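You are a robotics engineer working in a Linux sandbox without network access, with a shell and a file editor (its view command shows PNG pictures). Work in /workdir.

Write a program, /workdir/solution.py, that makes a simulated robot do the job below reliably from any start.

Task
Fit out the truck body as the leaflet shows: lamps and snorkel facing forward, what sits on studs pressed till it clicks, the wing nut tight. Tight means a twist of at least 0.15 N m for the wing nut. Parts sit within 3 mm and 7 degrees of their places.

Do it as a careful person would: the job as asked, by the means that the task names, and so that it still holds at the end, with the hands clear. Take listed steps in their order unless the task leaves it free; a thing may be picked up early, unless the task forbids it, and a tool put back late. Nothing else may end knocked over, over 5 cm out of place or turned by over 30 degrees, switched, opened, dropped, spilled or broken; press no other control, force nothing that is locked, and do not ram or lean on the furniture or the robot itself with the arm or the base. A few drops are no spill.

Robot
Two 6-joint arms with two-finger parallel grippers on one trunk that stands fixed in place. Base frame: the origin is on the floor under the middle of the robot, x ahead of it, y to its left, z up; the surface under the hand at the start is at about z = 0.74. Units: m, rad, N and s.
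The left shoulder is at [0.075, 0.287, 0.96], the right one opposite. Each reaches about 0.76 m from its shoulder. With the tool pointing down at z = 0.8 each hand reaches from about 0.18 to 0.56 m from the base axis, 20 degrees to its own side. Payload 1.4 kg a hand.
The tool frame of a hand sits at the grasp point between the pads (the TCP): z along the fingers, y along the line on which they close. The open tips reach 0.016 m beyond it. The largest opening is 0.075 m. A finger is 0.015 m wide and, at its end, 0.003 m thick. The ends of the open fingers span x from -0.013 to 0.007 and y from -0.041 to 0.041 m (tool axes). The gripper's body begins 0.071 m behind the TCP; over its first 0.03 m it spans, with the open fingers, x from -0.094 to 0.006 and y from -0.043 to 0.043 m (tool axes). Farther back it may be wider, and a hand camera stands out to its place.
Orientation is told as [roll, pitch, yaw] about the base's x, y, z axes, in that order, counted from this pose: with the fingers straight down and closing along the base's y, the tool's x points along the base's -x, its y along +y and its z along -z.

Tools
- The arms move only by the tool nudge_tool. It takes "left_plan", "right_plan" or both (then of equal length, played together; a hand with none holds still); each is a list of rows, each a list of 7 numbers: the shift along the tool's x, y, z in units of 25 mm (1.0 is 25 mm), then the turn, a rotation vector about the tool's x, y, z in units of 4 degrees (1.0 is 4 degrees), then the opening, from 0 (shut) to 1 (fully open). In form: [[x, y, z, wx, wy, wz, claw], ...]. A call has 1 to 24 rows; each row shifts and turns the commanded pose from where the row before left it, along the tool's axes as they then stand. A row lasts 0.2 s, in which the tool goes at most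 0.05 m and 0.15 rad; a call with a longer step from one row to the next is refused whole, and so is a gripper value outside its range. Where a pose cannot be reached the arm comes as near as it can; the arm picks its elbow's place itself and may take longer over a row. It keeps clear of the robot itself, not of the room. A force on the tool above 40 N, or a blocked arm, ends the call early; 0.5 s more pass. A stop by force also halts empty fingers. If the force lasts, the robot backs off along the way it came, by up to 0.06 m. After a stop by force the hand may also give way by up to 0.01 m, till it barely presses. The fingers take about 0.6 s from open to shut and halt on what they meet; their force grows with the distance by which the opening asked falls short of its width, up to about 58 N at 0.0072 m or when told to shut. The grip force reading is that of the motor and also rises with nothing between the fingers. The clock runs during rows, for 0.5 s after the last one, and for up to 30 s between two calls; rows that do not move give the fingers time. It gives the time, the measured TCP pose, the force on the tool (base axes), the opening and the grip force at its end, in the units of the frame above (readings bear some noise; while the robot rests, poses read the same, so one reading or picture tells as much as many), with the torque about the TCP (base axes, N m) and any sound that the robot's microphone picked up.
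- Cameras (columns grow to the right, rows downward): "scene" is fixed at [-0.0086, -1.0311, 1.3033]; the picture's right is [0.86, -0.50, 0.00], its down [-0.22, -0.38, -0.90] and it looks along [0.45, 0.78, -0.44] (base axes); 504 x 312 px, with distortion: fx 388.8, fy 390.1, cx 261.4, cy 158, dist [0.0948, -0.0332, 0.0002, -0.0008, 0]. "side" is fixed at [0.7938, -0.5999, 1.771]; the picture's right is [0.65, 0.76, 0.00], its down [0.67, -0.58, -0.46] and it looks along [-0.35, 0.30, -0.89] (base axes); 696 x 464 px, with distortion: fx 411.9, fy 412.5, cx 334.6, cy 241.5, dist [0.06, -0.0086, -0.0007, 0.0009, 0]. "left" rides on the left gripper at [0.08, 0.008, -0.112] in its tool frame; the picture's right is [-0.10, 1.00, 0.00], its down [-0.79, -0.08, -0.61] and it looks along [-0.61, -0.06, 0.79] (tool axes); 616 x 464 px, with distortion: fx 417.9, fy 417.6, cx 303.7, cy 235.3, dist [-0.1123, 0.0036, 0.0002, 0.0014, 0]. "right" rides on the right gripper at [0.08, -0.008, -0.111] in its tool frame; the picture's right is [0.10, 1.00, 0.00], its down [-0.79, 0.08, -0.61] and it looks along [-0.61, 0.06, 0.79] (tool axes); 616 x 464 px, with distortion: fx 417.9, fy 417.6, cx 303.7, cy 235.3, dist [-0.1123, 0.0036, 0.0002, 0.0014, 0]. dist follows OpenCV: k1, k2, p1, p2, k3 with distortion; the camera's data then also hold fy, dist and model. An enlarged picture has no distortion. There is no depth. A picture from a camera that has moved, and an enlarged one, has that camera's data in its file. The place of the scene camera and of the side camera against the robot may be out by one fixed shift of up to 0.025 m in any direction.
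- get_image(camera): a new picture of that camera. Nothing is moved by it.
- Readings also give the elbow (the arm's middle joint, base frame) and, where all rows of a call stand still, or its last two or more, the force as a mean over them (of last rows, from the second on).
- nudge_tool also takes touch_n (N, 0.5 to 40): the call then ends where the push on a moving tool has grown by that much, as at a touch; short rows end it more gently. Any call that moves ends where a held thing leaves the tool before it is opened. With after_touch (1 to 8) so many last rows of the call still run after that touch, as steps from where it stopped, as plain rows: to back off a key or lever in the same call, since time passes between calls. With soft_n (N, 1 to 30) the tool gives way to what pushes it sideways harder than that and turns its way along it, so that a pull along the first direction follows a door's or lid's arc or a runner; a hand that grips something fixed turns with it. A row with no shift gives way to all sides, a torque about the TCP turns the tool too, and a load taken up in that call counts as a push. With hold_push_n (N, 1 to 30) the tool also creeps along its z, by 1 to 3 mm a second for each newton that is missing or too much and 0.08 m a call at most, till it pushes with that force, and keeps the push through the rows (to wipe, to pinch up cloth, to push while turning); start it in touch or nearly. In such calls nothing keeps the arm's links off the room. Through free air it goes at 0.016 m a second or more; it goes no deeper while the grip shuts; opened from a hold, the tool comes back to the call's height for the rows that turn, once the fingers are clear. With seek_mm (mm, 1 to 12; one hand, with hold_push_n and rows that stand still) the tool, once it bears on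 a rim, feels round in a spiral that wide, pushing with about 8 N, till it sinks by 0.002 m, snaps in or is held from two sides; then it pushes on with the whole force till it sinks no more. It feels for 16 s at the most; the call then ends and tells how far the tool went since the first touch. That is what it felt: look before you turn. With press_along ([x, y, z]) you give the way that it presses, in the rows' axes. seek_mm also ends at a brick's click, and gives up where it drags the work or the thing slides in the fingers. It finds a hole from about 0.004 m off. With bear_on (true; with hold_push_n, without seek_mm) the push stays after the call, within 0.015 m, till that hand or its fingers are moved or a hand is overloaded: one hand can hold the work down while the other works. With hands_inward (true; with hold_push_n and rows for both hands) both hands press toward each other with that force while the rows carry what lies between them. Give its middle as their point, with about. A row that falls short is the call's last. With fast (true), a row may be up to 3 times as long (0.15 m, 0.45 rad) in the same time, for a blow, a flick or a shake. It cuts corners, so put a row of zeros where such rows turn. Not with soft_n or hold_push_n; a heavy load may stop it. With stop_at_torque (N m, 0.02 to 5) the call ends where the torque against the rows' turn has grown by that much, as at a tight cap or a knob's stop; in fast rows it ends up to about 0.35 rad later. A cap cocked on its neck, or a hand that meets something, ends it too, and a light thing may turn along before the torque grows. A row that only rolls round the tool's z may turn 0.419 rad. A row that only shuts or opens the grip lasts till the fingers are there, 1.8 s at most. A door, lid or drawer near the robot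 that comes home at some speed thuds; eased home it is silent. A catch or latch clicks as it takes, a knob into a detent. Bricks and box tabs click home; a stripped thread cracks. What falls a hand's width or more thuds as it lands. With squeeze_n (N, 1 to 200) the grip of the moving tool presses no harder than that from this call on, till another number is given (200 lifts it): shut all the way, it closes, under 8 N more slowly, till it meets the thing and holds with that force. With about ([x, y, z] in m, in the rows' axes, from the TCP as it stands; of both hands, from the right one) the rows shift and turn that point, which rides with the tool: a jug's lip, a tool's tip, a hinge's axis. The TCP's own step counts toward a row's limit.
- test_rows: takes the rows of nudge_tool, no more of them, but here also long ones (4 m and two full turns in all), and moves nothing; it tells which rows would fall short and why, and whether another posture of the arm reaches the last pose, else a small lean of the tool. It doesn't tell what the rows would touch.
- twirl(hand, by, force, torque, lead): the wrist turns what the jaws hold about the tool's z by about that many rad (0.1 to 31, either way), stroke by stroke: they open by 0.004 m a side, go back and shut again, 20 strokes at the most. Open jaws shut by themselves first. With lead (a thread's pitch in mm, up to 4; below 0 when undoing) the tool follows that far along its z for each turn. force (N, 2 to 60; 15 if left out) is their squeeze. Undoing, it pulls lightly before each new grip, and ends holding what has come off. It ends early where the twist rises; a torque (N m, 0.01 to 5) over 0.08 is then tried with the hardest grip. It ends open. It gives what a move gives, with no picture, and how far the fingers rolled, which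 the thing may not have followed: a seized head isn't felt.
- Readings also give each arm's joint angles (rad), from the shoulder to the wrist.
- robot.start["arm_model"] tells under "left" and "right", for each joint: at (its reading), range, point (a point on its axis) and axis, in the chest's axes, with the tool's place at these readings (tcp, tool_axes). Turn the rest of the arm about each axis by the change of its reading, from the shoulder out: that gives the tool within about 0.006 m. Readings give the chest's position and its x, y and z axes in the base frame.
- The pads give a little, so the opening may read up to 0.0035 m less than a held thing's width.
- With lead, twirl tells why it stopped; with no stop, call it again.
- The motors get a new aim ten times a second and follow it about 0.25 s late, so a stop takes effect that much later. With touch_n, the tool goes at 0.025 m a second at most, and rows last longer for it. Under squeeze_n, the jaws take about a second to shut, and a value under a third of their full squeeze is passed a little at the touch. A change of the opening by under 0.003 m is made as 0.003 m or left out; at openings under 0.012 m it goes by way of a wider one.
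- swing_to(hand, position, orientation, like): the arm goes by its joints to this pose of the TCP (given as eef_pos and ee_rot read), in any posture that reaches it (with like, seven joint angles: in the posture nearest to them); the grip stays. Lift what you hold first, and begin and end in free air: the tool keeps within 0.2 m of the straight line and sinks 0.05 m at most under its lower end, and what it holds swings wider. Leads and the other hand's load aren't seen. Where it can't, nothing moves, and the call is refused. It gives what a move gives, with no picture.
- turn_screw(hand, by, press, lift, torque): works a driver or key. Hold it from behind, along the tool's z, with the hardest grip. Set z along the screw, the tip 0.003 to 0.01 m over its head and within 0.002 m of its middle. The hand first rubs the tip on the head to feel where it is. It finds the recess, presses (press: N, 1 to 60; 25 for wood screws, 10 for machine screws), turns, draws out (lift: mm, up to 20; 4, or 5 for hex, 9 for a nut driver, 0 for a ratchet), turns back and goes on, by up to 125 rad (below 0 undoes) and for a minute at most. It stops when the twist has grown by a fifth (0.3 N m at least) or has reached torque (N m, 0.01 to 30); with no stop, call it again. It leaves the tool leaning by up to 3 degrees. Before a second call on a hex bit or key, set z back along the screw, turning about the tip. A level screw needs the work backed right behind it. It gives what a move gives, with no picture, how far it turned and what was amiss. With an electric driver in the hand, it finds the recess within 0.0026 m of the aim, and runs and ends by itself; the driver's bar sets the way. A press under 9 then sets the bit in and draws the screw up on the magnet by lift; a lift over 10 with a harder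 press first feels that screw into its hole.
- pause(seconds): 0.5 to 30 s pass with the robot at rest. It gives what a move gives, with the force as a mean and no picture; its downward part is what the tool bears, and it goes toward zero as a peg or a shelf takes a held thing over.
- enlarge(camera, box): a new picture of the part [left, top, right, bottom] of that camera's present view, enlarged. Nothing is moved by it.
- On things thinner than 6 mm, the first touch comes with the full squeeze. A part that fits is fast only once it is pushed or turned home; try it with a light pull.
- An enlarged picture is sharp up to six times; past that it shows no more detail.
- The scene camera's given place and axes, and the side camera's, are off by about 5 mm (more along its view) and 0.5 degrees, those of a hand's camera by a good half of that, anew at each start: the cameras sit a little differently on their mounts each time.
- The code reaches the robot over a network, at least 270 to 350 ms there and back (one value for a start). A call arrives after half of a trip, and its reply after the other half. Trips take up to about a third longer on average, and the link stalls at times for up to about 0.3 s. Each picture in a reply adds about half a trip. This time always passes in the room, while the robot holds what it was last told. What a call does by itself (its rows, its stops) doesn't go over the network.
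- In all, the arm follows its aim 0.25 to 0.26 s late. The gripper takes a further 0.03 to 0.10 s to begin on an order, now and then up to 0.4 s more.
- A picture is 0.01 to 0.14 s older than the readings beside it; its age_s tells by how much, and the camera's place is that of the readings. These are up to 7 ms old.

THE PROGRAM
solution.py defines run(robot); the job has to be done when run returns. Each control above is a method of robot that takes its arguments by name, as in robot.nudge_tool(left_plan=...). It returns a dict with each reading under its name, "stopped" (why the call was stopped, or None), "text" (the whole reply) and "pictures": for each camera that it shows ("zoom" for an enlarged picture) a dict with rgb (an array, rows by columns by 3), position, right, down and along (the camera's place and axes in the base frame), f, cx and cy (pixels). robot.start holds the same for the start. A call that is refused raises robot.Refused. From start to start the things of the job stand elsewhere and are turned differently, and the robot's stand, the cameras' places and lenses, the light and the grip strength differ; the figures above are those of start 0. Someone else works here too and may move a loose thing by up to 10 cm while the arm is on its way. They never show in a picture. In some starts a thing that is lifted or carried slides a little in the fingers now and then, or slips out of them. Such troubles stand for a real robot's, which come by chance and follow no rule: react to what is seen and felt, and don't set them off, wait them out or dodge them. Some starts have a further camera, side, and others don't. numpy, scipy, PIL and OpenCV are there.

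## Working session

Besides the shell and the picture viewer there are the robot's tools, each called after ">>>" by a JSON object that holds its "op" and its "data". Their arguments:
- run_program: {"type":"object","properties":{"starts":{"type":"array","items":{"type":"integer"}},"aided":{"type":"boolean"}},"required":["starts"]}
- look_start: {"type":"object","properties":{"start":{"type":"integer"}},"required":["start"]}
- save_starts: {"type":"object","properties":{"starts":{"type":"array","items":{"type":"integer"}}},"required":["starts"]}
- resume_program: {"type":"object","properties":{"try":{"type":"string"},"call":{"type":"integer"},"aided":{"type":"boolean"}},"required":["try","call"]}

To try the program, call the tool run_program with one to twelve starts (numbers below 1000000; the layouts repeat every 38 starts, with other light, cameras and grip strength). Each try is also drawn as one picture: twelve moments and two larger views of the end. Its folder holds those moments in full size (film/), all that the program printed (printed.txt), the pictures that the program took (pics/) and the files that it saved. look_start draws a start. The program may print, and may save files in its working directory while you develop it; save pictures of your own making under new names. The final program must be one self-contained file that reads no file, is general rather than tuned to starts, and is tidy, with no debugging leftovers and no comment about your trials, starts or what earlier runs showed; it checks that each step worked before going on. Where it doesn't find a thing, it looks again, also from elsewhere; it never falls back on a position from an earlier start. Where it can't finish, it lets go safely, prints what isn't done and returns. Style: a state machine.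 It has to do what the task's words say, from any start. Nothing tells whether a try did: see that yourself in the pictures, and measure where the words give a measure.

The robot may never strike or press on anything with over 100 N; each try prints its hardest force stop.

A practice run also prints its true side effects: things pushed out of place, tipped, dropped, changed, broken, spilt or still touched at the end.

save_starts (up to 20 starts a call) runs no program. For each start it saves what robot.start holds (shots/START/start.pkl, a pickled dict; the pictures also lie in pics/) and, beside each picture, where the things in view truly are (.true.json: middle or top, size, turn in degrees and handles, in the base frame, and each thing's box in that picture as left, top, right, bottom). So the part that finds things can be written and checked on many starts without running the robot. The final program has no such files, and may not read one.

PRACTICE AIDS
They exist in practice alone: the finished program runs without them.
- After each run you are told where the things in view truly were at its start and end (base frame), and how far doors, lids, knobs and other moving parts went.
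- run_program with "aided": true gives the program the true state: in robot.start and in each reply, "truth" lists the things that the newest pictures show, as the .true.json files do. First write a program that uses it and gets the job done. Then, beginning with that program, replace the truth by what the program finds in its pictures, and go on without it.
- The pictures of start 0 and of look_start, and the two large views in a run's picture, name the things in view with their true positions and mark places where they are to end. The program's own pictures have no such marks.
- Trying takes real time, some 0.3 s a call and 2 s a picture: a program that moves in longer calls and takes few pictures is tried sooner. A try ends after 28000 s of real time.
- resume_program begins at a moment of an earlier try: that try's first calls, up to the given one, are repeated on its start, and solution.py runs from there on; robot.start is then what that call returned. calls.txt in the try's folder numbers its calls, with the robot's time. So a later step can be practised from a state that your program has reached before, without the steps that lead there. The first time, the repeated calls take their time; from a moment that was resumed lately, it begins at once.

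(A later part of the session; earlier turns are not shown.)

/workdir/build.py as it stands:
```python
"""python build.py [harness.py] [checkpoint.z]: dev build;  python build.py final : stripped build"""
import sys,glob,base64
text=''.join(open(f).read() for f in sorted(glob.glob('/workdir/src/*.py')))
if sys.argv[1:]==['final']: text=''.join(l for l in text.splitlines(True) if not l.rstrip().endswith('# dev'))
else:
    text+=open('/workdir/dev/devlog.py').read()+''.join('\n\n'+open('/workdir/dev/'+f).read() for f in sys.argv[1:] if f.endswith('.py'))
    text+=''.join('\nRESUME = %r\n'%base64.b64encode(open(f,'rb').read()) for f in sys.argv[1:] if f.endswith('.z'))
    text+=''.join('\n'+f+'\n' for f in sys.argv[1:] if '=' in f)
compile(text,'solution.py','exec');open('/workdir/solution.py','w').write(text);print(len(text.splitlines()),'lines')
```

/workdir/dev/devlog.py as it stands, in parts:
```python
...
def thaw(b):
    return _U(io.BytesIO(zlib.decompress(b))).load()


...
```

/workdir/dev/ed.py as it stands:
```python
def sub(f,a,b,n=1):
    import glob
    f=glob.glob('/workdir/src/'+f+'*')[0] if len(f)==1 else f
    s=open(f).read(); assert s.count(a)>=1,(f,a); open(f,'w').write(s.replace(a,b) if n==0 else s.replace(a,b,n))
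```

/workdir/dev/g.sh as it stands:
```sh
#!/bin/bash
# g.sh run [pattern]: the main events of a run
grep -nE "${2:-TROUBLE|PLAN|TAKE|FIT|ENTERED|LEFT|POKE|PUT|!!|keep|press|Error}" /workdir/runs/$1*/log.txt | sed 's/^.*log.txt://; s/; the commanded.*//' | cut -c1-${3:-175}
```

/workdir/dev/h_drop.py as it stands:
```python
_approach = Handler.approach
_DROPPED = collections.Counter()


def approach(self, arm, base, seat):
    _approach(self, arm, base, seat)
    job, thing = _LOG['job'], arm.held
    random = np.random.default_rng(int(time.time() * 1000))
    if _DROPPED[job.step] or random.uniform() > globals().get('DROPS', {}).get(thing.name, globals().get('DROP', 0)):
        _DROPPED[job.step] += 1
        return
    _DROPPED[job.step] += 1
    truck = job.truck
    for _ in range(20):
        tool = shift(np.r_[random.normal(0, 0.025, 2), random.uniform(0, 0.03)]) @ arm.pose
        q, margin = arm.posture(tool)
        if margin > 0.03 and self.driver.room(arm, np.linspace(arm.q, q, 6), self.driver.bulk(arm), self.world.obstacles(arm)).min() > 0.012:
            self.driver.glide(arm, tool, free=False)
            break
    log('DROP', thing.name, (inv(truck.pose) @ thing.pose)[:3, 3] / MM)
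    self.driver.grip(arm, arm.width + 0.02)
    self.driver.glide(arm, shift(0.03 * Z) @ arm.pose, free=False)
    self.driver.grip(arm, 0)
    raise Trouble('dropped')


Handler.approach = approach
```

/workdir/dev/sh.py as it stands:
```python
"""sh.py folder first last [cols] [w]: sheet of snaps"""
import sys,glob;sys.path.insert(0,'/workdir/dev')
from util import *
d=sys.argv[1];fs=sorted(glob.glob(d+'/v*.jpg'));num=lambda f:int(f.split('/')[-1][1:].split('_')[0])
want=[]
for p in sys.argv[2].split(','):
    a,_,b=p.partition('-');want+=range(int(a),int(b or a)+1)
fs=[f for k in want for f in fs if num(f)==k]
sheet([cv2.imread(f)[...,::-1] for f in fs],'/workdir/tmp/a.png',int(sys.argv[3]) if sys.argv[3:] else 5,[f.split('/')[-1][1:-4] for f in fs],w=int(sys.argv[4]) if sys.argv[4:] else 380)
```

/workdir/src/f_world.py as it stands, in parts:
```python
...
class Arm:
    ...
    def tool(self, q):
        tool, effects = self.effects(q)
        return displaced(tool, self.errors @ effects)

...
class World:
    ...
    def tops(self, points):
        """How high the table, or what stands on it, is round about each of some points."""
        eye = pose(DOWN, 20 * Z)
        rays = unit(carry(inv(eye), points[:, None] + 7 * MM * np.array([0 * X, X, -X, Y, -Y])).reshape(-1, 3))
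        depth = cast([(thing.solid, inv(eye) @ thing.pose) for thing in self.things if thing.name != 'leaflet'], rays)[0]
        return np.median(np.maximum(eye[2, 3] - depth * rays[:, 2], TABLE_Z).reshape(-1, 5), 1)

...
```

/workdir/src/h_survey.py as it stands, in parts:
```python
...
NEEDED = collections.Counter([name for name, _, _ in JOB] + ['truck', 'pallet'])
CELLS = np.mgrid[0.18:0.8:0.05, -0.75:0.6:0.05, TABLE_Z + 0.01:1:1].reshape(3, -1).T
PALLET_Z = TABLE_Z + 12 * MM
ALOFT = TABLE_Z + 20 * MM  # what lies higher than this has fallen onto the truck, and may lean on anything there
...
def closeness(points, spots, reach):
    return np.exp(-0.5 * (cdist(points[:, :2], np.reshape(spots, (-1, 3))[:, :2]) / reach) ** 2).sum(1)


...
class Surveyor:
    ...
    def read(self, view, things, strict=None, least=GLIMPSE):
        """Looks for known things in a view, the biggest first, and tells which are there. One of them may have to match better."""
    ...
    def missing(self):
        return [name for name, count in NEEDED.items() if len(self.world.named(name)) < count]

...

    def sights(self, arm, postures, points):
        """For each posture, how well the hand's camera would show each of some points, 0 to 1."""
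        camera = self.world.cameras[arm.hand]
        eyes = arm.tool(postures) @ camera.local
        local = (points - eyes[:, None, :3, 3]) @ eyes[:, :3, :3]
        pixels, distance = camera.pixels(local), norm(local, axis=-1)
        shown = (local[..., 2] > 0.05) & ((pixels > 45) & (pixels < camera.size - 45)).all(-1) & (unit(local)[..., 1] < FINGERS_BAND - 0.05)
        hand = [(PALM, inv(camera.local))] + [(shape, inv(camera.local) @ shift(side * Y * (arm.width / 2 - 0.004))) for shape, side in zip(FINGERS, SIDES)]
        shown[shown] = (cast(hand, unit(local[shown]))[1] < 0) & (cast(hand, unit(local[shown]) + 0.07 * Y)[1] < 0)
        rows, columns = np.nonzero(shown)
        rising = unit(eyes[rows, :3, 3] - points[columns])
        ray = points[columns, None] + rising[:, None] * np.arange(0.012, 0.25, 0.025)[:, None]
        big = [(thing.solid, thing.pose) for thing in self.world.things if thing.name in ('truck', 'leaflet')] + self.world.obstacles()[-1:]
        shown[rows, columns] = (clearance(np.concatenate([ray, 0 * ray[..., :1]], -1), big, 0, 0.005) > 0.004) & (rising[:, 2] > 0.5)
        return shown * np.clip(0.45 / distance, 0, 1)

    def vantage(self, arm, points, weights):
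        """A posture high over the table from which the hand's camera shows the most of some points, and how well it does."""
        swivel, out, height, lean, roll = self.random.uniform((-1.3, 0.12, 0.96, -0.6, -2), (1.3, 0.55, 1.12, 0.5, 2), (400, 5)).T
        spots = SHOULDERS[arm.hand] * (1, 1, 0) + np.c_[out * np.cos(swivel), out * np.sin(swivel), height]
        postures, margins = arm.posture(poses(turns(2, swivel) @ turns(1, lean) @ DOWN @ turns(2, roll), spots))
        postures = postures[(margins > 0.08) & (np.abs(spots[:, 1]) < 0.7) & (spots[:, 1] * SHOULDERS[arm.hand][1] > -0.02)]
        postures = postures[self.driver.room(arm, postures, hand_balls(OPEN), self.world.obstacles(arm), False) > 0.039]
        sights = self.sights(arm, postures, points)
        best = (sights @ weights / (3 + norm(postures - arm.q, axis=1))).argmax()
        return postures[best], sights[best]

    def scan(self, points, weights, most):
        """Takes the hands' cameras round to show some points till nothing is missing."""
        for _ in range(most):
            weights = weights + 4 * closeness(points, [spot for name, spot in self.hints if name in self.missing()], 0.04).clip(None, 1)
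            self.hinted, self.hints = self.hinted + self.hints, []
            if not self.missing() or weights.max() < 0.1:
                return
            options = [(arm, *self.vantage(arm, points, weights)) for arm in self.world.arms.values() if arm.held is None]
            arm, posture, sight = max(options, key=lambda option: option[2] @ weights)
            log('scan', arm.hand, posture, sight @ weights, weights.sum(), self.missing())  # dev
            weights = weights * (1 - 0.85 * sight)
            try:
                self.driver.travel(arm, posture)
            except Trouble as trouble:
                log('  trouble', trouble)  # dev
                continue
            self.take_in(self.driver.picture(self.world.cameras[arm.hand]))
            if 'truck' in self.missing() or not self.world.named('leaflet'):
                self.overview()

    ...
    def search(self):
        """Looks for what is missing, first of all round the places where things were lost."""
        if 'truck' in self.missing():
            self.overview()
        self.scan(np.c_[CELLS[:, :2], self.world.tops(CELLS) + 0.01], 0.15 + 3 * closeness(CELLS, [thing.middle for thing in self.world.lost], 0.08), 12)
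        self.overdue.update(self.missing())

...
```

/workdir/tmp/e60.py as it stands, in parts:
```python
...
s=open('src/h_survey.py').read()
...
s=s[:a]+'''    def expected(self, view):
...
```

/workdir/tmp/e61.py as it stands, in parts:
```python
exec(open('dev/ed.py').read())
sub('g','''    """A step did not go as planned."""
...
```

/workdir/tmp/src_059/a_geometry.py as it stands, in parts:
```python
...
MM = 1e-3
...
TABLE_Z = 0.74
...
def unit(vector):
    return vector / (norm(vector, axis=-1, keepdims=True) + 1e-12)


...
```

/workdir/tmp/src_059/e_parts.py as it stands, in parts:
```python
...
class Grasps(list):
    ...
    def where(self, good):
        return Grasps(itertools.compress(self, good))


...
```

```bash
cd /workdir && sed -n '539,560p;725,764p' runs/060_start83/log.txt | cut -c1-170; dev/g.sh 060_start83 'TROUBLE|TAKE|FIT|LEFT|DROP|SLID|PUT|BERTH|keep' 170 | tail -22
```

```text
1393.5 scan right [0.42 0.29 1.36 1.30 1.55 -1.73] 5.32 17.20 ['lamp']
1412.4    grid right 0.89 1950.19 2.61
1412.4    see right leaflet  0.90 25.57 1.24 [-0.27 0.08 -0.31 -0.03 0.04 0.07]
1412.4    see right truck  0.69 1624.51 8.14 [-0.20 0.31 -0.03 0.30 0.06 -0.12]
1412.4    see right rack  0.79 477.02 18.26 [1.80 0.97 1.17 -0.37 -0.46 0.09]
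1412.4    see right tyre  0.81 173.81 2.25 [-0.81 -1.17 1.21 -0.35 -0.35 0.41]
1412.4    see right board  0.85 184.52 0.27 [-1.10 1.42 -0.90 -0.06 0.13 -0.05]
1412.4    see right pallet  0.87 490.60 3.96 [0.91 4.40 -2.47 0.40 0.09 0.31]
1412.4    see right lamp  0.68 66.92 1.31 [-0.00 -0.03 -0.01 0.68 0.04 -0.50]
1412.4    see right lamp  0.61 59.36 2.65 [-0.98 -0.18 1.23 -0.76 -0.86 0.23]
1412.4    see right lamp  0.76 155.30 0.81 [3.33 1.06 1.29 -0.26 0.19 -0.16]
1412.4    see right cooler  0.87 57.77 0.04 [-0.99 0.21 0.51 -0.08 -0.06 0.15]
1412.4    see right fuel can  0.78 152.34 0.95 [-2.26 -1.01 1.27 0.01 0.00 -0.11]
1412.4    see right extinguisher  0.89 58.43 0.38 [0.18 1.05 0.54 0.22 0.39 0.04]
1412.4    see right nut  0.70 44.22 0.15 [1.53 2.92 -4.05 -0.05 -0.46 -0.04]
1412.4    case 27
1412.4    -> v102_1412_right.jpg
1412.4    -> v103_1412_right.jpg
1412.4 == keep 645 2  wall 319 cpu 100 span [-0.20 -0.65 0.38 0.65]
1412.4 BERTH [0.38 0.08] [0.38 0.08] ['lamp']
1412.4 PLAN lamp direct inf best 8.27 further 4.87 take 1.25 final 0.42 211
1412.4 TAKE lamp right (2, 0, 14.3) [0 0 1] lean 44.86 q [0.83 0.54 1.52 0.39 1.91 0.46]
1641.2 TAKE lamp right (2.5, 0, 18.6) [0 1 0] lean 7.61 q [-0.40 0.83 1.53 0.66 1.50 -0.43]
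1656.1    finger right 0.79 0.41 0.80 [-0.22 -0.23 -0.03]
1656.1    grid right 0.84 1020.69 0.37
1656.1    see right leaflet  0.41 32.44 11.99 [10.58 7.85 0.73 0.96 0.20 -0.36]
1656.1    see right winch  0.78 265.13 0.75 [-0.12 0.19 0.26 -0.20 0.01 0.11]
1656.1    see right lamp  0.56 159.39 3.42 [0.22 0.23 -0.05 2.46 0.10 0.03]
1656.1    -> v139_1656_right.jpg
1656.1    see right lamp wide 0.69 153.16 1.88 [0.71 -0.44 -0.46 -0.83 0.26 0.27]
1656.1    -> v140_1656_right.jpg
1660.2    see right lamp wide 0.71 151.94 1.99 [0.38 -1.02 -0.45 -0.62 0.20 0.08]
1660.2    -> v141_1660_right.jpg
1662.7     trim 2.44 [5 0 0 0 3 19] [4 -0 -0 -0 6 15]
1662.7   settled 1 1.65
1665.5    see right lamp wide 0.71 144.03 0.54 [-0.21 0.09 0.25 -0.68 0.15 0.11]
1665.5    -> v142_1665_right.jpg
1667.9     trim 2.39 [0 2 2 3 -2 2] [-0 1 9 1 -2 6]
1669.6     trim 2.14 [0 -1 -3 -3 0 -1] [0 -1 1 -3 -1 -2]
1671.3     trim 1.41 [0 -1 -2 -1 0 -3] [1 0 -1 -3 -0 -4]
1671.3   settled 3 0.80
1673.1   shut 18.60 of 20.00 53.60 [0.42 0.01 0.52 -0.00 -0.27 -0.05]
1675.4    slid? lamp 0.59 0.83 123.46 15.56 [1.74 -7.17 0.37 -22.72 -2.27 -0.23]
1675.4    SLID
1675.4    see right lamp wide 0.83 123.46 15.56 [1.24 -7.47 -1.81 -23.25 -1.94 0.33]
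1675.4    -> v143_1675_right.jpg
1675.4   in hand [1.80 0.32 -0.71 2.63 2.23 22.55] [1.47 0.46 1.13 1.15 1.37 1.25]
1675.4 PUT lamp [0.43 -0.49 0.75] lean 9.63
1675.4 TROUBLE put_down the right arm cannot reach there
1675.4 PUT lamp [0.30 -0.36 0.75] lean 9.63
1685.8    grid right 0.88 1421.24 2.66
1685.8    see right truck  0.70 381.61 19.72 [-2.92 -2.91 -0.96 -0.46 -0.01 0.58]
1685.8    see right snorkel  0.87 99.24 0.79 [-0.12 0.89 0.72 0.07 0.06 -0.30]
1685.8    see right winch  0.76 278.58 2.82 [0.07 0.26 0.15 -0.23 0.11 0.03]
1685.8    -> v144_1685_right.jpg
1685.8    see right lamp wide 0.82 120.30 2.09 [0.93 0.43 -0.46 -0.92 0.28 0.19]
1685.8    -> v145_1685_right.jpg
1690.7   settled 0 0.47
1693.0   landed -0.83 [-0.46 -3.27 -3.29 0.16 -0.86 0.71]
1699.0    see right lamp wide 0.88 154.03 0.56 [0.57 0.41 -1.43 0.03 -0.23 -0.68]
1699.0    -> v146_1699_right.jpg
1699.0 scan left [-0.52 -0.18 1.65 1.26 1.62 -0.23] 34.12 100.82 ['lamp']
746:1675.4    SLID
750:1675.4 PUT lamp [0.43 -0.49 0.75] lean 9.63
751:1675.4 TROUBLE put_down the right arm cannot reach there
752:1675.4 PUT lamp [0.30 -0.36 0.75] lean 9.63
935:1863.6 == keep 846 3  wall 541 cpu 165 span [-0.20 -0.65 0.40 0.65]
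936:1863.6 BERTH [0.38 0.08] [0.38 0.08] []
938:1863.6 TAKE lamp right (2.5, 0, 18.6) [0 1 0] lean 7.31 q [-0.15 0.38 2.35 0.32 1.46 -0.71]
960:1893.9 PUT lamp [0.42 -0.47 0.75] lean 8.48
970:1922.3 == keep 872 3  wall 568 cpu 172 span [-0.20 -0.65 0.40 0.65]
972:1922.3 TAKE lamp right (2.5, 0, 18.6) [0 1 0] lean 37.49 q [-0.85 0.99 1.55 0.81 0.92 1.20]
991:1946.8 PUT lamp [0.40 -0.53 0.74] lean 53.21
1007:1976.2 == keep 898 3  wall 592 cpu 176 span [-0.20 -0.65 0.40 0.65]
1009:1976.2 TAKE lamp right (0, 0, 18.6) [1 0 0] lean 15.00 q [-0.57 0.69 1.75 0.47 1.67 0.44]
1029:2008.0 FIT lamp right lean 15.30 q [0.82 0.66 1.12 1.19 1.74 0.84]
1041:2040.8 DROP lamp [85.25 -32.78 227]
1043:2046.2 TROUBLE fit dropped
1085:2073.9 == keep 936 3  wall 645 cpu 197 span [-0.20 -0.65 0.40 0.65]
1086:2073.9 BERTH [0.38 0.08] [0.38 0.08] []
1088:2073.9 TAKE lamp left (2.5, 0, 18.6) [0 0.87 0.50] lean 32.34 q [-1.09 0.71 1.47 0.88 1.04 0.47]
1110:2127.4 FIT lamp left lean 29.92 q [-1.00 0.56 1.41 1.09 1.08 0.57]
1138:2152.8 LEFT lamp True True [-1.30 0.31 0.81 -1.10 0.22 -0.16] TRUE [1.3, -0.5, -0.2] c [0.363, 0.031, 0.916] yaw -94.0 tilt 0 z [0.901, 0.93]
1139:2152.8 == keep 968 4  wall 680 cpu 208 span [-0.20 -0.65 0.40 0.65]
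```

```bash
cd /workdir && sed -n '360,540p' runs/060_start83/log.txt | grep -B1 " scan " | grep -o "v[0-9]*_[0-9]*_[a-z]*" | tr '\n' ' '; rm -f tmp/a.png; python dev/sh.py runs/060_start83 $(sed -n '361,558p' runs/060_start83/log.txt | grep -B1 " scan \|== keep" | grep -o "v[0-9]*_" | tr -d 'v_' | sed 's/^0*//' | tr '\n' ',' | sed 's/,$//') 4 480
```

```text
v071_1260_left v075_1276_right v079_1301_right v080_1318_right v081_1328_left v083_1337_left v085_1346_left v089_1355_left v090_1369_right v095_1375_right v101_1393_right 
```

View /workdir/tmp/a.png

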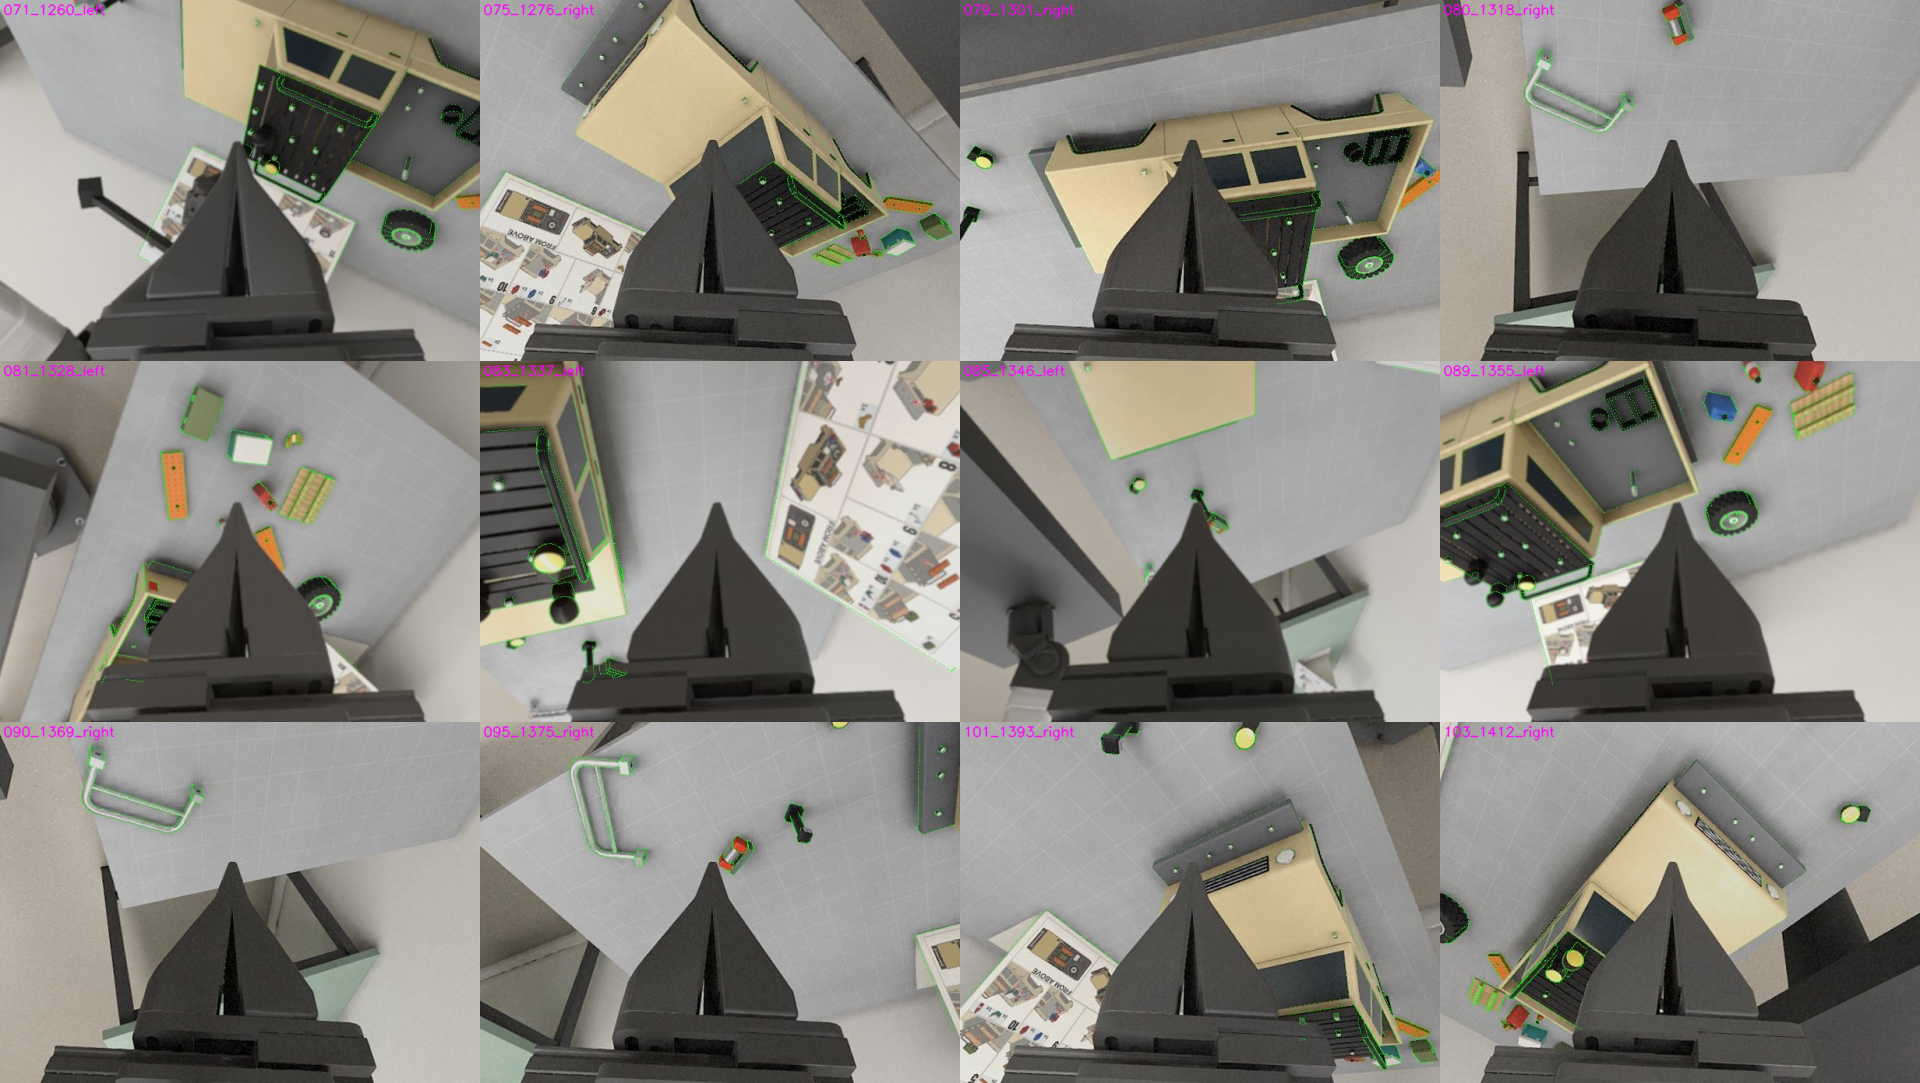

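```bash
cd /workdir && cat > tmp/e62.py <<'E'
exec(open('dev/ed.py').read())
sub('h','''CELLS = np.mgrid[0.18:0.8:0.05, -0.75:0.6:0.05, TABLE_Z + 0.01:1:1].reshape(3, -1).T
''','''# sights to be had: a point, and the direction from which it is to be seen, the longer the more freely
CELLS = np.array([(x, y, TABLE_Z + 0.01, *2 * Z) for x in np.arange(0.18, 0.8, 0.05) for y in np.arange(-0.75, 0.6, 0.05)])
''')
sub('h','''    def sights(self, arm, postures, points):
        """For each posture, how well the hand's camera would show each of some points, 0 to 1."""
        camera = self.world.cameras[arm.hand]
''','''    def sights(self, arm, postures, cells):
        """For each posture, how well the hand's camera would show each of some cells, 0 to 1."""
        camera, points = self.world.cameras[arm.hand], cells[:, :3]
''')
sub('h','''(rising[:, 2] > 0.5)''','''((rising * cells[columns, 3:]).sum(1) > 1)''')
sub('h','''    def vantage(self, arm, points, weights):
        """A posture high over the table from which the hand's camera shows the most of some points, and how well it does."""''','''    def vantage(self, arm, cells, weights):
        """A posture high over the table from which the hand's camera shows the most of some cells, and how well it does."""''')
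sub('h','''self.sights(arm, postures, points)''','''self.sights(arm, postures, cells)''')
sub('h','''    def scan(self, points, weights, most):
        """Takes the hands' cameras round to show some points till nothing is missing."""''','''    def scan(self, cells, weights, most):
        """Takes the hands' cameras round to show some cells till nothing is missing."""''')
sub('h','''4 * closeness(points, [spot''','''4 * closeness(cells, [spot''')
sub('h','''self.vantage(arm, points, weights)''','''self.vantage(arm, cells, weights)''')
sub('h','''        self.scan(np.c_[CELLS[:, :2], self.world.tops(CELLS) + 0.01], 0.15 + 3 * closeness(CELLS, [thing.middle for thing in self.world.lost], 0.08), 12)
''','''        spots = [thing.middle for thing in self.world.lost if thing.parent is None]
        cells = np.vstack([CELLS] + [np.r_[spot, 1.2 * unit(Z + side)] for spot in spots for side in (X, -X, Y, -Y)])
        cells[:, 2] = self.world.tops(cells[:, :3]) + 0.01
        self.scan(cells, 0.15 + closeness(cells, spots, 0.08) * np.where(np.arange(len(cells)) < len(CELLS), 3, 14), 12)
''')
E
python tmp/e62.py && grep -n "def search" -A12 src/h_survey.py | tail -12 && export OMP_NUM_THREADS=1 && python build.py && cat > tmp/t42.py <<'E'
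exec(open('/workdir/dev/lib.py').read())
job,n=thaw(open('runs/060_start83/j0968_4.z','rb').read())
w=job.world; s=job.surveyor
spots=[t.middle for t in w.lost]; print(spots)
cells = np.vstack([CELLS] + [np.r_[spot, 1.2 * unit(Z + side)] for spot in spots for side in (X, -X, Y, -Y)])
cells[:, 2] = w.tops(cells[:, :3]) + 0.01
print(np.unique(((cells[:,2]-.75)/MM).round()))
weights=0.15 + closeness(cells, spots, 0.08) * np.where(np.arange(len(cells)) < len(CELLS), 3, 14)
for i in range(6):
    options = [(arm, *s.vantage(arm, cells, weights)) for arm in w.arms.values()]
    arm, posture, sight = max(options, key=lambda option: option[2] @ weights)
    print(arm.hand, (arm.tool(posture)@w.cameras[arm.hand].local)[:3,3], sight[-4:], sight@weights); weights=weights*(1-.85*sight)
E
python tmp/t42.py
```

```text
336-        """Looks for what is missing, first of all round the places where things were lost."""
337-        if 'truck' in self.missing():
338-            self.overview()
339-        spots = [thing.middle for thing in self.world.lost if thing.parent is None]
340-        cells = np.vstack([CELLS] + [np.r_[spot, 1.2 * unit(Z + side)] for spot in spots for side in (X, -X, Y, -Y)])
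341-        cells[:, 2] = self.world.tops(cells[:, :3]) + 0.01
342-        self.scan(cells, 0.15 + closeness(cells, spots, 0.08) * np.where(np.arange(len(cells)) < len(CELLS), 3, 14), 12)
343-        self.overdue.update(self.missing())
344-
345-    def survey(self):
346-        self.overview()
347-        for hand in HANDS:
3400 lines
[]
[  0.   3.   7.  11.  23.  33.  34.  35.  36.  59.  64.  87. 103. 161.]
right [ 0.2  -0.41  1.09] [0. 0. 0. 0.] 9.596020330000965
right [ 0.09 -0.47  1.12] [0. 0. 0. 0.] 7.08827997073578
right [ 0.3  -0.15  1.15] [0. 0. 0. 0.] 7.736675562676442
left [0.37 0.58 1.14] [0.76 0.77 0.79 0.79] 5.965234629230743
left [0.2  0.22 1.14] [0. 0. 0. 0.] 4.389189277372341
right [ 0.17 -0.5   1.18] [0. 0. 0. 0.] 3.8160924260483586
```

```bash
cd /workdir && export OMP_NUM_THREADS=1 && sed -n '900,934p;1043,1085p' runs/060_start83/log.txt | grep "identify\|scan" | cut -c1-150; sed -i 's/^spots=.*/print([t.middle for t in w.named("lamp")]); t=min(w.named("lamp"),key=lambda t:norm(t.middle-(.384,.051,.916))); w.lose(t); spots=[t.middle]/' tmp/t42.py; python tmp/t42.py; python build.py h_drop.py 'DROP=0.2' 'FAILS=18' 'WALL=70'
```

```text
1831.4   identify left ['lamp'] [0.31 0.21 0.75] lamp q 0.36 l 1.86 shown 0.66 room 5.30 [0.31 0.22 0.75]
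1831.4 scan left [-0.31 0.45 1.39 0.78 1.54 1.69] 3.20 22.37 ['lamp']
1842.2 scan left [-1.02 0.19 1.48 1.31 1.60 -0.35] 3.57 19.64 ['lamp']
1849.7   identify left ['lamp'] [0.31 0.08 0.84] lamp q 0.61 l 1.76 shown 0.36 room -17.04 [0.30 0.08 0.85]
1849.7   identify left ['lamp'] [0.29 -0.06 0.75] lamp q 0.39 l 2.03 shown 0.62 room 6.00 [0.29 -0.06 0.75]
1849.7   identify left ['lamp'] [0.19 -0.40 0.75] lamp q 0.33 l 1.62 shown 0.90 room 33.85 [0.19 -0.41 0.75]
1849.7 scan right [-0.73 0.15 1.64 1.07 1.54 0.20] 2.69 16.61 ['lamp']
2046.2 scan right [0.62 0.28 1.43 1.30 1.52 0.15] 66.00 148.69 ['lamp']
2051.0   identify right ('lamp',) [0.35 -0.01 0.84] lamp q 0.78 l 1.38 shown 1.00 room 4.28 [0.34 -0.01 0.85]
2051.0   identify right ['lamp', 'lamp'] [0.36 0.01 0.84] lamp q 0.53 l -0.24 shown 0.12 room -5.23 [0.35 0.00 0.83]
2051.0 scan right [0.81 -0.63 1.93 1.36 1.30 1.21] 27.13 92.59 ['lamp']
2073.9   identify right ('lamp',) [0.39 0.05 0.92] lamp q 0.72 l 1.67 shown 1.00 room 0.88 [0.39 0.04 0.91]
[array([0.44, 0.03, 0.92]), array([0.4 , 0.03, 0.92]), array([0.36, 0.03, 0.92]), array([0.39, 0.04, 0.91])]
[  0.   3.   7.  11.  23.  33.  34.  35.  36.  59.  64.  87. 103. 161.]
right [ 0.31 -0.23  1.13] [0. 0. 0. 1.] 47.900521157672884
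left [0.25 0.23 1.11] [0. 0. 1. 0.] 26.579395410529052
left [0.5  0.13 1.15] [1. 0. 1. 0.] 28.855102458645497
right [ 0.1  -0.18  1.14] [0. 1. 0. 0.] 22.45581006900857
left [0.17 0.2  1.14] [0. 1. 0. 0.] 8.904077403092897
right [ 0.11 -0.42  1.14] [0. 0. 0. 0.] 6.554826935804661
3435 lines
```

>>> {"op": "run_program", "data": {"starts": [97,89,108,148,140,107,121,100], "aided": true}}

```text
start 97: the program ran to its end; ended at 3669 s after 1750 calls; force stops 1, the hardest at 40 N; side effects: none; picture: runs/061_start97/film.png
truly, at the start (base frame, m): truck body middle [0.624, -0.024, 0.818], turned 85.0 degrees; fuel can middle [0.426, 0.128, 0.763], turned 46.0 degrees; water can middle [0.317, 0.291, 0.763], turned -44.0 degrees; model extinguisher middle [0.332, 0.044, 0.763], turned -78.0 degrees; spare tyre middle [0.507, 0.419, 0.757], turned 140.0 degrees; roof rack middle [0.549, -0.524, 0.756], turned 60.0 degrees; spot lamp middle [0.292, -0.065, 0.747], turned -159.0 degrees; spot lamp middle [0.455, -0.339, 0.747], turned 104.0 degrees; spot lamp middle [0.468, -0.133, 0.747], turned -100.0 degrees; spot lamp middle [0.399, -0.405, 0.747], turned -162.0 degrees; recovery board middle [0.407, 0.017, 0.756], turned -111.0 degrees; recovery board middle [0.454, -0.001, 0.756], turned -111.0 degrees; cargo case middle [0.322, 0.173, 0.754], turned -146.0 degrees; snorkel middle [0.417, -0.26, 0.748], turned -130.0 degrees; winch middle [0.33, -0.146, 0.751], turned -163.0 degrees; bull bar middle [0.29, -0.35, 0.748], turned -160.0 degrees
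truly, at the end (base frame, m): truck body middle [0.395, 0.116, 0.818], turned 83.0 degrees; fuel can middle [0.384, -0.309, 0.763], turned 46.0 degrees; water can middle [0.427, 0.536, 0.763], turned 82.0 degrees; model extinguisher middle [0.329, -0.569, 0.763], turned -178.0 degrees; spare tyre middle [0.507, 0.419, 0.757], turned 140.0 degrees; roof rack middle [0.394, 0.109, 0.906], turned 83.0 degrees; spot lamp middle [0.344, 0.174, 0.916], turned 83.0 degrees; spot lamp middle [0.332, 0.24, 0.835], turned -73.0 degrees; spot lamp middle [0.42, 0.165, 0.916], turned 83.0 degrees; spot lamp middle [0.382, 0.17, 0.916], turned 83.0 degrees; recovery board middle [0.439, 0.093, 0.905], turned -97.0 degrees; recovery board middle [0.346, 0.104, 0.905], turned -97.0 degrees; cargo case middle [0.393, 0.098, 0.915], turned 83.0 degrees; snorkel middle [0.486, 0.202, 0.864], turned 83.0 degrees; winch middle [0.423, 0.341, 0.79], turned -96.0 degrees; bull bar middle [0.42, 0.398, 0.769], turned 160.0 degrees
t 3665.5 cpu 672 pics 593 fitted 9 failures 18.0

start 89: the program ran to its end; ended at 2736 s after 1091 calls; force stops 1, the hardest at 40 N; side effects: none; picture: runs/061_start89/film.png
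truly, at the start (base frame, m): truck body middle [0.439, -0.143, 0.818], turned -90.0 degrees; fuel can middle [0.309, 0.079, 0.763], turned -110.0 degrees; water can middle [0.453, 0.171, 0.763], turned -98.0 degrees; model extinguisher middle [0.295, -0.233, 0.763], turned -63.0 degrees; spare tyre middle [0.416, 0.275, 0.757], turned -160.0 degrees; roof rack middle [0.637, -0.456, 0.756], turned 14.0 degrees; spot lamp middle [0.27, -0.162, 0.747], turned -56.0 degrees; spot lamp middle [0.39, -0.419, 0.747], turned -143.0 degrees; spot lamp middle [0.334, -0.441, 0.747], turned -23.0 degrees; spot lamp middle [0.26, -0.442, 0.747], turned -118.0 degrees; recovery board middle [0.226, -0.038, 0.756], turned -86.0 degrees; recovery board middle [0.276, -0.035, 0.756], turned -86.0 degrees; cargo case middle [0.224, -0.238, 0.754], turned 142.0 degrees; snorkel middle [0.24, -0.387, 0.748], turned -96.0 degrees; winch middle [0.208, -0.482, 0.751], turned -166.0 degrees; bull bar middle [0.477, -0.569, 0.748], turned 1.0 degrees
truly, at the end (base frame, m): truck body middle [0.424, -0.204, 0.818], turned -90.0 degrees; fuel can middle [0.298, -0.517, 0.763], turned -168.0 degrees; water can middle [0.402, 0.443, 0.763], turned -172.0 degrees; model extinguisher middle [0.295, -0.233, 0.763], turned -63.0 degrees; spare tyre middle [0.574, 0.393, 0.757], turned 158.0 degrees; roof rack middle [0.424, -0.196, 0.906], turned -90.0 degrees; spot lamp middle [0.311, -0.612, 0.747], turned 19.0 degrees; spot lamp middle [0.443, -0.255, 0.916], turned -89.0 degrees; spot lamp middle [0.456, -0.232, 0.916], turned -87.0 degrees; spot lamp middle [0.481, -0.255, 0.916], turned -90.0 degrees; recovery board middle [0.326, 0.423, 0.744], turned 6.0 degrees; recovery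 board middle [0.392, -0.56, 0.744], turned 168.0 degrees; cargo case middle [0.467, 0.431, 0.754], turned -88.0 degrees; snorkel middle [0.362, -0.645, 0.748], turned 141.0 degrees; winch middle [0.208, -0.482, 0.751], turned -166.0 degrees; bull bar middle [0.477, -0.569, 0.748], turned 1.0 degrees
t 2730.5 cpu 724 pics 345 fitted 3 failures 18.0

start 108: the program ran to its end; ended at 3380 s after 1080 calls; force stops 0; side effects: none; picture: runs/061_start108/film.png
truly, at the start (base frame, m): truck body middle [0.47, -0.15, 0.818], turned -88.0 degrees; fuel can middle [0.419, 0.149, 0.763], turned -6.0 degrees; water can middle [0.414, 0.211, 0.763], turned -124.0 degrees; model extinguisher middle [0.215, -0.219, 0.763], turned 88.0 degrees; spare tyre middle [0.267, 0.159, 0.757], turned 41.0 degrees; roof rack middle [0.593, -0.557, 0.756], turned 51.0 degrees; spot lamp middle [0.261, -0.113, 0.747], turned 27.0 degrees; spot lamp middle [0.242, -0.443, 0.747], turned -107.0 degrees; spot lamp middle [0.397, -0.654, 0.747], turned 64.0 degrees; spot lamp middle [0.305, -0.332, 0.747], turned 99.0 degrees; recovery board middle [0.271, -0.027, 0.756], turned -70.0 degrees; recovery board middle [0.317, -0.01, 0.756], turned -70.0 degrees; cargo case middle [0.324, -0.126, 0.754], turned -103.0 degrees; snorkel middle [0.344, -0.476, 0.748], turned 131.0 degrees; winch middle [0.334, -0.575, 0.751], turned -154.0 degrees; bull bar middle [0.207, -0.338, 0.748], turned 177.0 degrees
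truly, at the end (base frame, m): truck body middle [0.428, -0.245, 0.818], turned -89.0 degrees; fuel can middle [0.419, 0.15, 0.763], turned -6.0 degrees; water can middle [0.419, 0.218, 0.763], turned -156.0 degrees; model extinguisher middle [0.215, -0.219, 0.763], turned 88.0 degrees; spare tyre middle [0.267, 0.159, 0.757], turned 41.0 degrees; roof rack middle [0.345, 0.09, 0.775], turned -1.0 degrees; spot lamp middle [0.261, -0.113, 0.747], turned 27.0 degrees; spot lamp middle [0.242, -0.443, 0.747], turned -107.0 degrees; spot lamp middle [0.397, -0.654, 0.747], turned 64.0 degrees; spot lamp middle [0.305, -0.332, 0.747], turned 99.0 degrees; recovery board middle [0.239, -0.549, 0.744], turned -94.0 degrees; recovery board middle [0.272, -0.656, 0.744], turned 11.0 degrees; cargo case middle [0.417, -0.567, 0.754], turned -174.0 degrees; snorkel middle [0.372, 0.18, 0.748], turned -17.0 degrees; winch middle [0.334, -0.575, 0.751], turned -154.0 degrees; bull bar middle [0.5, -0.674, 0.748], turned -125.0 degrees
t 3372.1 cpu 1717 pics 532 fitted 0 failures 18.5

start 148: the program ran to its end; ended at 4523 s after 2100 calls; force stops 0; side effects: roof rack is still touched; picture: runs/061_start148/film.png
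truly, at the start (base frame, m): truck body middle [0.67, 0.041, 0.818], turned 87.0 degrees; fuel can middle [0.526, 0.294, 0.763], turned -100.0 degrees; water can middle [0.374, 0.281, 0.763], turned -132.0 degrees; model extinguisher middle [0.496, 0.138, 0.763], turned -2.0 degrees; spare tyre middle [0.621, 0.397, 0.757], turned 11.0 degrees; roof rack middle [0.767, -0.324, 0.756], turned -84.0 degrees; spot lamp middle [0.381, -0.195, 0.747], turned 166.0 degrees; spot lamp middle [0.459, -0.268, 0.747], turned -57.0 degrees; spot lamp middle [0.527, 0.032, 0.747], turned -38.0 degrees; spot lamp middle [0.358, -0.08, 0.747], turned -50.0 degrees; recovery board middle [0.38, 0.017, 0.756], turned -109.0 degrees; recovery board middle [0.427, 0.0, 0.756], turned -109.0 degrees; cargo case middle [0.361, 0.205, 0.754], turned -113.0 degrees; snorkel middle [0.57, -0.253, 0.748], turned 132.0 degrees; winch middle [0.419, -0.352, 0.751], turned -171.0 degrees; bull bar middle [0.575, -0.471, 0.748], turned -123.0 degrees
truly, at the end (base frame, m): truck body middle [0.413, 0.243, 0.818], turned 87.0 degrees; fuel can middle [0.516, 0.568, 0.763], turned -87.0 degrees; water can middle [0.561, -0.13, 0.763], turned -91.0 degrees; model extinguisher middle [0.583, -0.381, 0.763], turned 69.0 degrees; spare tyre middle [0.621, 0.397, 0.757], turned 11.0 degrees; roof rack middle [0.138, 0.104, 0.111], turned 108.0 degrees; spot lamp middle [0.07, 0.148, 0.129], turned 108.0 degrees; spot lamp middle [0.1, 0.154, 0.106], turned 108.0 degrees; spot lamp middle [0.159, 0.166, 0.06], turned 109.0 degrees; spot lamp middle [0.13, 0.16, 0.083], turned 107.0 degrees; recovery board middle [0.364, 0.223, 0.902], turned 87.0 degrees; recovery board middle [0.358, 0.242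, 0.894], turned 73.0 degrees; cargo case middle [0.404, 0.579, 0.754], turned -87.0 degrees; snorkel middle [0.57, -0.253, 0.748], turned 132.0 degrees; winch middle [0.549, -0.333, 0.753], turned 88.0 degrees; bull bar middle [0.575, -0.471, 0.748], turned -123.0 degrees
t 4521.9 cpu 779 pics 691 fitted 5 failures 18.5

start 140: the program ran to its end; ended at 3545 s after 1612 calls; force stops 0; side effects: none; picture: runs/061_start140/film.png
truly, at the start (base frame, m): truck body middle [0.42, -0.174, 0.818], turned -91.0 degrees; fuel can middle [0.319, 0.176, 0.763], turned 91.0 degrees; water can middle [0.258, 0.153, 0.763], turned 180.0 degrees; model extinguisher middle [0.457, 0.149, 0.763], turned -1.0 degrees; spare tyre middle [0.493, 0.241, 0.757], turned 124.0 degrees; roof rack middle [0.682, -0.46, 0.756], turned -37.0 degrees; spot lamp middle [0.588, -0.259, 0.747], turned 72.0 degrees; spot lamp middle [0.21, -0.501, 0.747], turned 28.0 degrees; spot lamp middle [0.283, -0.147, 0.747], turned 41.0 degrees; spot lamp middle [0.312, -0.696, 0.747], turned 110.0 degrees; recovery board middle [0.226, 0.045, 0.756], turned -92.0 degrees; recovery board middle [0.276, 0.043, 0.756], turned -92.0 degrees; cargo case middle [0.254, -0.383, 0.754], turned -56.0 degrees; snorkel middle [0.573, -0.2, 0.748], turned 95.0 degrees; winch middle [0.252, -0.305, 0.751], turned 99.0 degrees; bull bar middle [0.334, -0.56, 0.748], turned -158.0 degrees
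truly, at the end (base frame, m): truck body middle [0.403, -0.195, 0.818], turned -92.0 degrees; fuel can middle [0.358, 0.014, 0.827], turned 88.0 degrees; water can middle [0.357, -0.008, 0.827], turned 88.0 degrees; model extinguisher middle [0.356, -0.036, 0.827], turned -38.0 degrees; spare tyre middle [0.446, -0.04, 0.821], turned 86.0 degrees; roof rack middle [0.403, -0.188, 0.906], turned -92.0 degrees; spot lamp middle [0.458, -0.249, 0.916], turned -91.0 degrees; spot lamp middle [0.42, -0.248, 0.916], turned -92.0 degrees; spot lamp middle [0.344, -0.245, 0.916], turned -91.0 degrees; spot lamp middle [0.382, -0.246, 0.916], turned -92.0 degrees; recovery board middle [0.357, -0.176, 0.905], turned -92.0 degrees; recovery board middle [0.451, -0.179, 0.905], turned -92.0 degrees; cargo case middle [0.404, -0.177, 0.915], turned -91.0 degrees; snorkel middle [0.32, -0.289, 0.864], turned -92.0 degrees; winch middle [0.395, -0.422, 0.79], turned -92.0 degrees; bull bar middle [0.395, -0.422, 0.814], turned -92.0 degrees
Everything is fitted.
t 3545.0 cpu 444 pics 463 fitted 17 failures 4.5

start 107: the program ran to its end; ended at 4306 s after 1765 calls; force stops 0; side effects: none; picture: runs/061_start107/film.png
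truly, at the start (base frame, m): truck body middle [0.522, -0.037, 0.818], turned -93.0 degrees; fuel can middle [0.413, 0.276, 0.763], turned -170.0 degrees; water can middle [0.299, 0.403, 0.763], turned -10.0 degrees; model extinguisher middle [0.381, 0.161, 0.763], turned -36.0 degrees; spare tyre middle [0.6, 0.286, 0.757], turned -16.0 degrees; roof rack middle [0.603, -0.535, 0.756], turned 90.0 degrees; spot lamp middle [0.327, -0.179, 0.747], turned -16.0 degrees; spot lamp middle [0.301, -0.267, 0.747], turned 19.0 degrees; spot lamp middle [0.38, -0.137, 0.747], turned 35.0 degrees; spot lamp middle [0.46, -0.398, 0.747], turned -126.0 degrees; recovery board middle [0.312, 0.049, 0.756], turned -68.0 degrees; recovery board middle [0.358, 0.068, 0.756], turned -68.0 degrees; cargo case middle [0.327, -0.072, 0.754], turned -136.0 degrees; snorkel middle [0.553, -0.378, 0.748], turned 126.0 degrees; winch middle [0.359, -0.305, 0.751], turned 77.0 degrees; bull bar middle [0.407, -0.568, 0.748], turned 98.0 degrees
truly, at the end (base frame, m): truck body middle [0.383, 0.117, 0.818], turned -92.0 degrees; fuel can middle [0.371, 0.431, 0.763], turned 87.0 degrees; water can middle [0.318, 0.27, 0.821], turned -1.0 degrees; model extinguisher middle [0.385, 0.545, 0.763], turned 15.0 degrees; spare tyre middle [0.577, 0.345, 0.757], turned -80.0 degrees; roof rack middle [0.383, 0.124, 0.906], turned -92.0 degrees; spot lamp middle [0.438, 0.063, 0.916], turned -95.0 degrees; spot lamp middle [0.362, 0.066, 0.916], turned -92.0 degrees; spot lamp middle [0.324, 0.067, 0.916], turned -91.0 degrees; spot lamp middle [0.4, 0.064, 0.916], turned -92.0 degrees; recovery board middle [0.431, 0.133, 0.905], turned 87.0 degrees; recovery board middle [0.337,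 0.137, 0.905], turned 88.0 degrees; cargo case middle [0.384, 0.135, 0.915], turned -92.0 degrees; snorkel middle [0.3, 0.023, 0.864], turned -92.0 degrees; winch middle [0.375, -0.11, 0.79], turned -92.0 degrees; bull bar middle [0.375, -0.11, 0.814], turned -92.0 degrees
t 4303.8 cpu 1236 pics 646 fitted 11 failures 11.0

start 121: the program ran to its end; ended at 4143 s after 1342 calls; force stops 0; side effects: snorkel on the floor; picture: runs/061_start121/film.png
truly, at the start (base frame, m): truck body middle [0.564, -0.01, 0.818], turned -94.0 degrees; fuel can middle [0.434, 0.487, 0.763], turned 64.0 degrees; water can middle [0.428, 0.372, 0.763], turned 143.0 degrees; model extinguisher middle [0.321, -0.009, 0.763], turned 125.0 degrees; spare tyre middle [0.653, 0.332, 0.757], turned 148.0 degrees; roof rack middle [0.541, -0.412, 0.756], turned 179.0 degrees; spot lamp middle [0.252, 0.037, 0.747], turned 178.0 degrees; spot lamp middle [0.298, -0.298, 0.747], turned 46.0 degrees; spot lamp middle [0.287, -0.229, 0.747], turned -137.0 degrees; spot lamp middle [0.285, -0.075, 0.747], turned -128.0 degrees; recovery board middle [0.359, 0.132, 0.756], turned -73.0 degrees; recovery board middle [0.407, 0.146, 0.756], turned -73.0 degrees; cargo case middle [0.375, -0.205, 0.754], turned -165.0 degrees; snorkel middle [0.435, -0.095, 0.748], turned -107.0 degrees; winch middle [0.397, -0.391, 0.751], turned -149.0 degrees; bull bar middle [0.272, -0.508, 0.748], turned -118.0 degrees
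truly, at the end (base frame, m): truck body middle [0.384, 0.079, 0.818], turned -94.0 degrees; fuel can middle [0.434, 0.487, 0.763], turned 64.0 degrees; water can middle [0.428, 0.372, 0.763], turned 143.0 degrees; model extinguisher middle [0.277, 0.55, 0.763], turned 162.0 degrees; spare tyre middle [0.653, 0.332, 0.757], turned 148.0 degrees; roof rack middle [0.385, 0.086, 0.906], turned -94.0 degrees; spot lamp middle [0.362, 0.028, 0.916], turned -93.0 degrees; spot lamp middle [0.324, 0.031, 0.916], turned -95.0 degrees; spot lamp middle [0.4, 0.026, 0.916], turned -93.0 degrees; spot lamp middle [0.437, 0.023, 0.916], turned -93.0 degrees; recovery board middle [0.433, 0.093, 0.905], turned 86.0 degrees; recovery board middle [0.339, 0.1, 0.905], turned -94.0 degrees; cargo case middle [0.386, 0.097, 0.915], turned -94.0 degrees; snorkel middle [0.265, 0.153, 0.008], turned -168.0 degrees; winch middle [0.397, -0.391, 0.751], turned -149.0 degrees; bull bar middle [0.272, -0.508, 0.748], turned -118.0 degrees
t 4108.8 cpu 1831 pics 574 fitted 8 failures 8

start 100: the program ran to its end; ended at 1824 s after 847 calls; force stops 0; side effects: none; picture: runs/061_start100/film.png
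truly, at the start (base frame, m): truck body middle [0.537, -0.212, 0.818], turned -91.0 degrees; fuel can middle [0.416, 0.289, 0.763], turned 131.0 degrees; water can middle [0.328, 0.009, 0.763], turned 102.0 degrees; model extinguisher middle [0.579, 0.26, 0.763], turned -153.0 degrees; spare tyre middle [0.477, 0.164, 0.757], turned -130.0 degrees; roof rack middle [0.579, -0.566, 0.756], turned -166.0 degrees; spot lamp middle [0.344, -0.534, 0.747], turned -113.0 degrees; spot lamp middle [0.351, -0.237, 0.747], turned -171.0 degrees; spot lamp middle [0.391, -0.415, 0.747], turned -66.0 degrees; spot lamp middle [0.395, -0.347, 0.747], turned 98.0 degrees; recovery board middle [0.327, -0.091, 0.756], turned -76.0 degrees; recovery board middle [0.376, -0.079, 0.756], turned -76.0 degrees; cargo case middle [0.337, -0.179, 0.754], turned -8.0 degrees; snorkel middle [0.353, -0.337, 0.748], turned -177.0 degrees; winch middle [0.307, -0.636, 0.751], turned -11.0 degrees; bull bar middle [0.418, -0.652, 0.748], turned -19.0 degrees
truly, at the end (base frame, m): truck body middle [0.383, -0.242, 0.818], turned -91.0 degrees; fuel can middle [0.416, 0.289, 0.763], turned 131.0 degrees; water can middle [0.359, 0.248, 0.763], turned 115.0 degrees; spare tyre middle [0.477, 0.164, 0.757], turned -130.0 degrees; roof rack middle [0.383, -0.234, 0.906], turned -91.0 degrees; spot lamp middle [0.4, -0.294, 0.916], turned -91.0 degrees; spot lamp middle [0.324, -0.292, 0.916], turned -91.0 degrees; spot lamp middle [0.438, -0.295, 0.916], turned -91.0 degrees; spot lamp middle [0.362, -0.293, 0.916], turned -92.0 degrees; recovery board middle [0.372, -0.196, 0.905], turned 46.0 degrees; recovery board middle [0.43, -0.225, 0.905], turned -92.0 degrees; cargo case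 middle [0.313, 0.193, 0.754], turned -39.0 degrees; snorkel middle [0.377, -0.636, 0.748], turned 148.0 degrees; winch middle [0.307, -0.636, 0.751], turned -11.0 degrees; bull bar middle [0.418, -0.652, 0.748], turned -19.0 degrees; cool box middle [0.685, 0.048, 0.758], turned 142.0 degrees
t 1823.9 cpu 351 pics 295 fitted 6 failures 18
```

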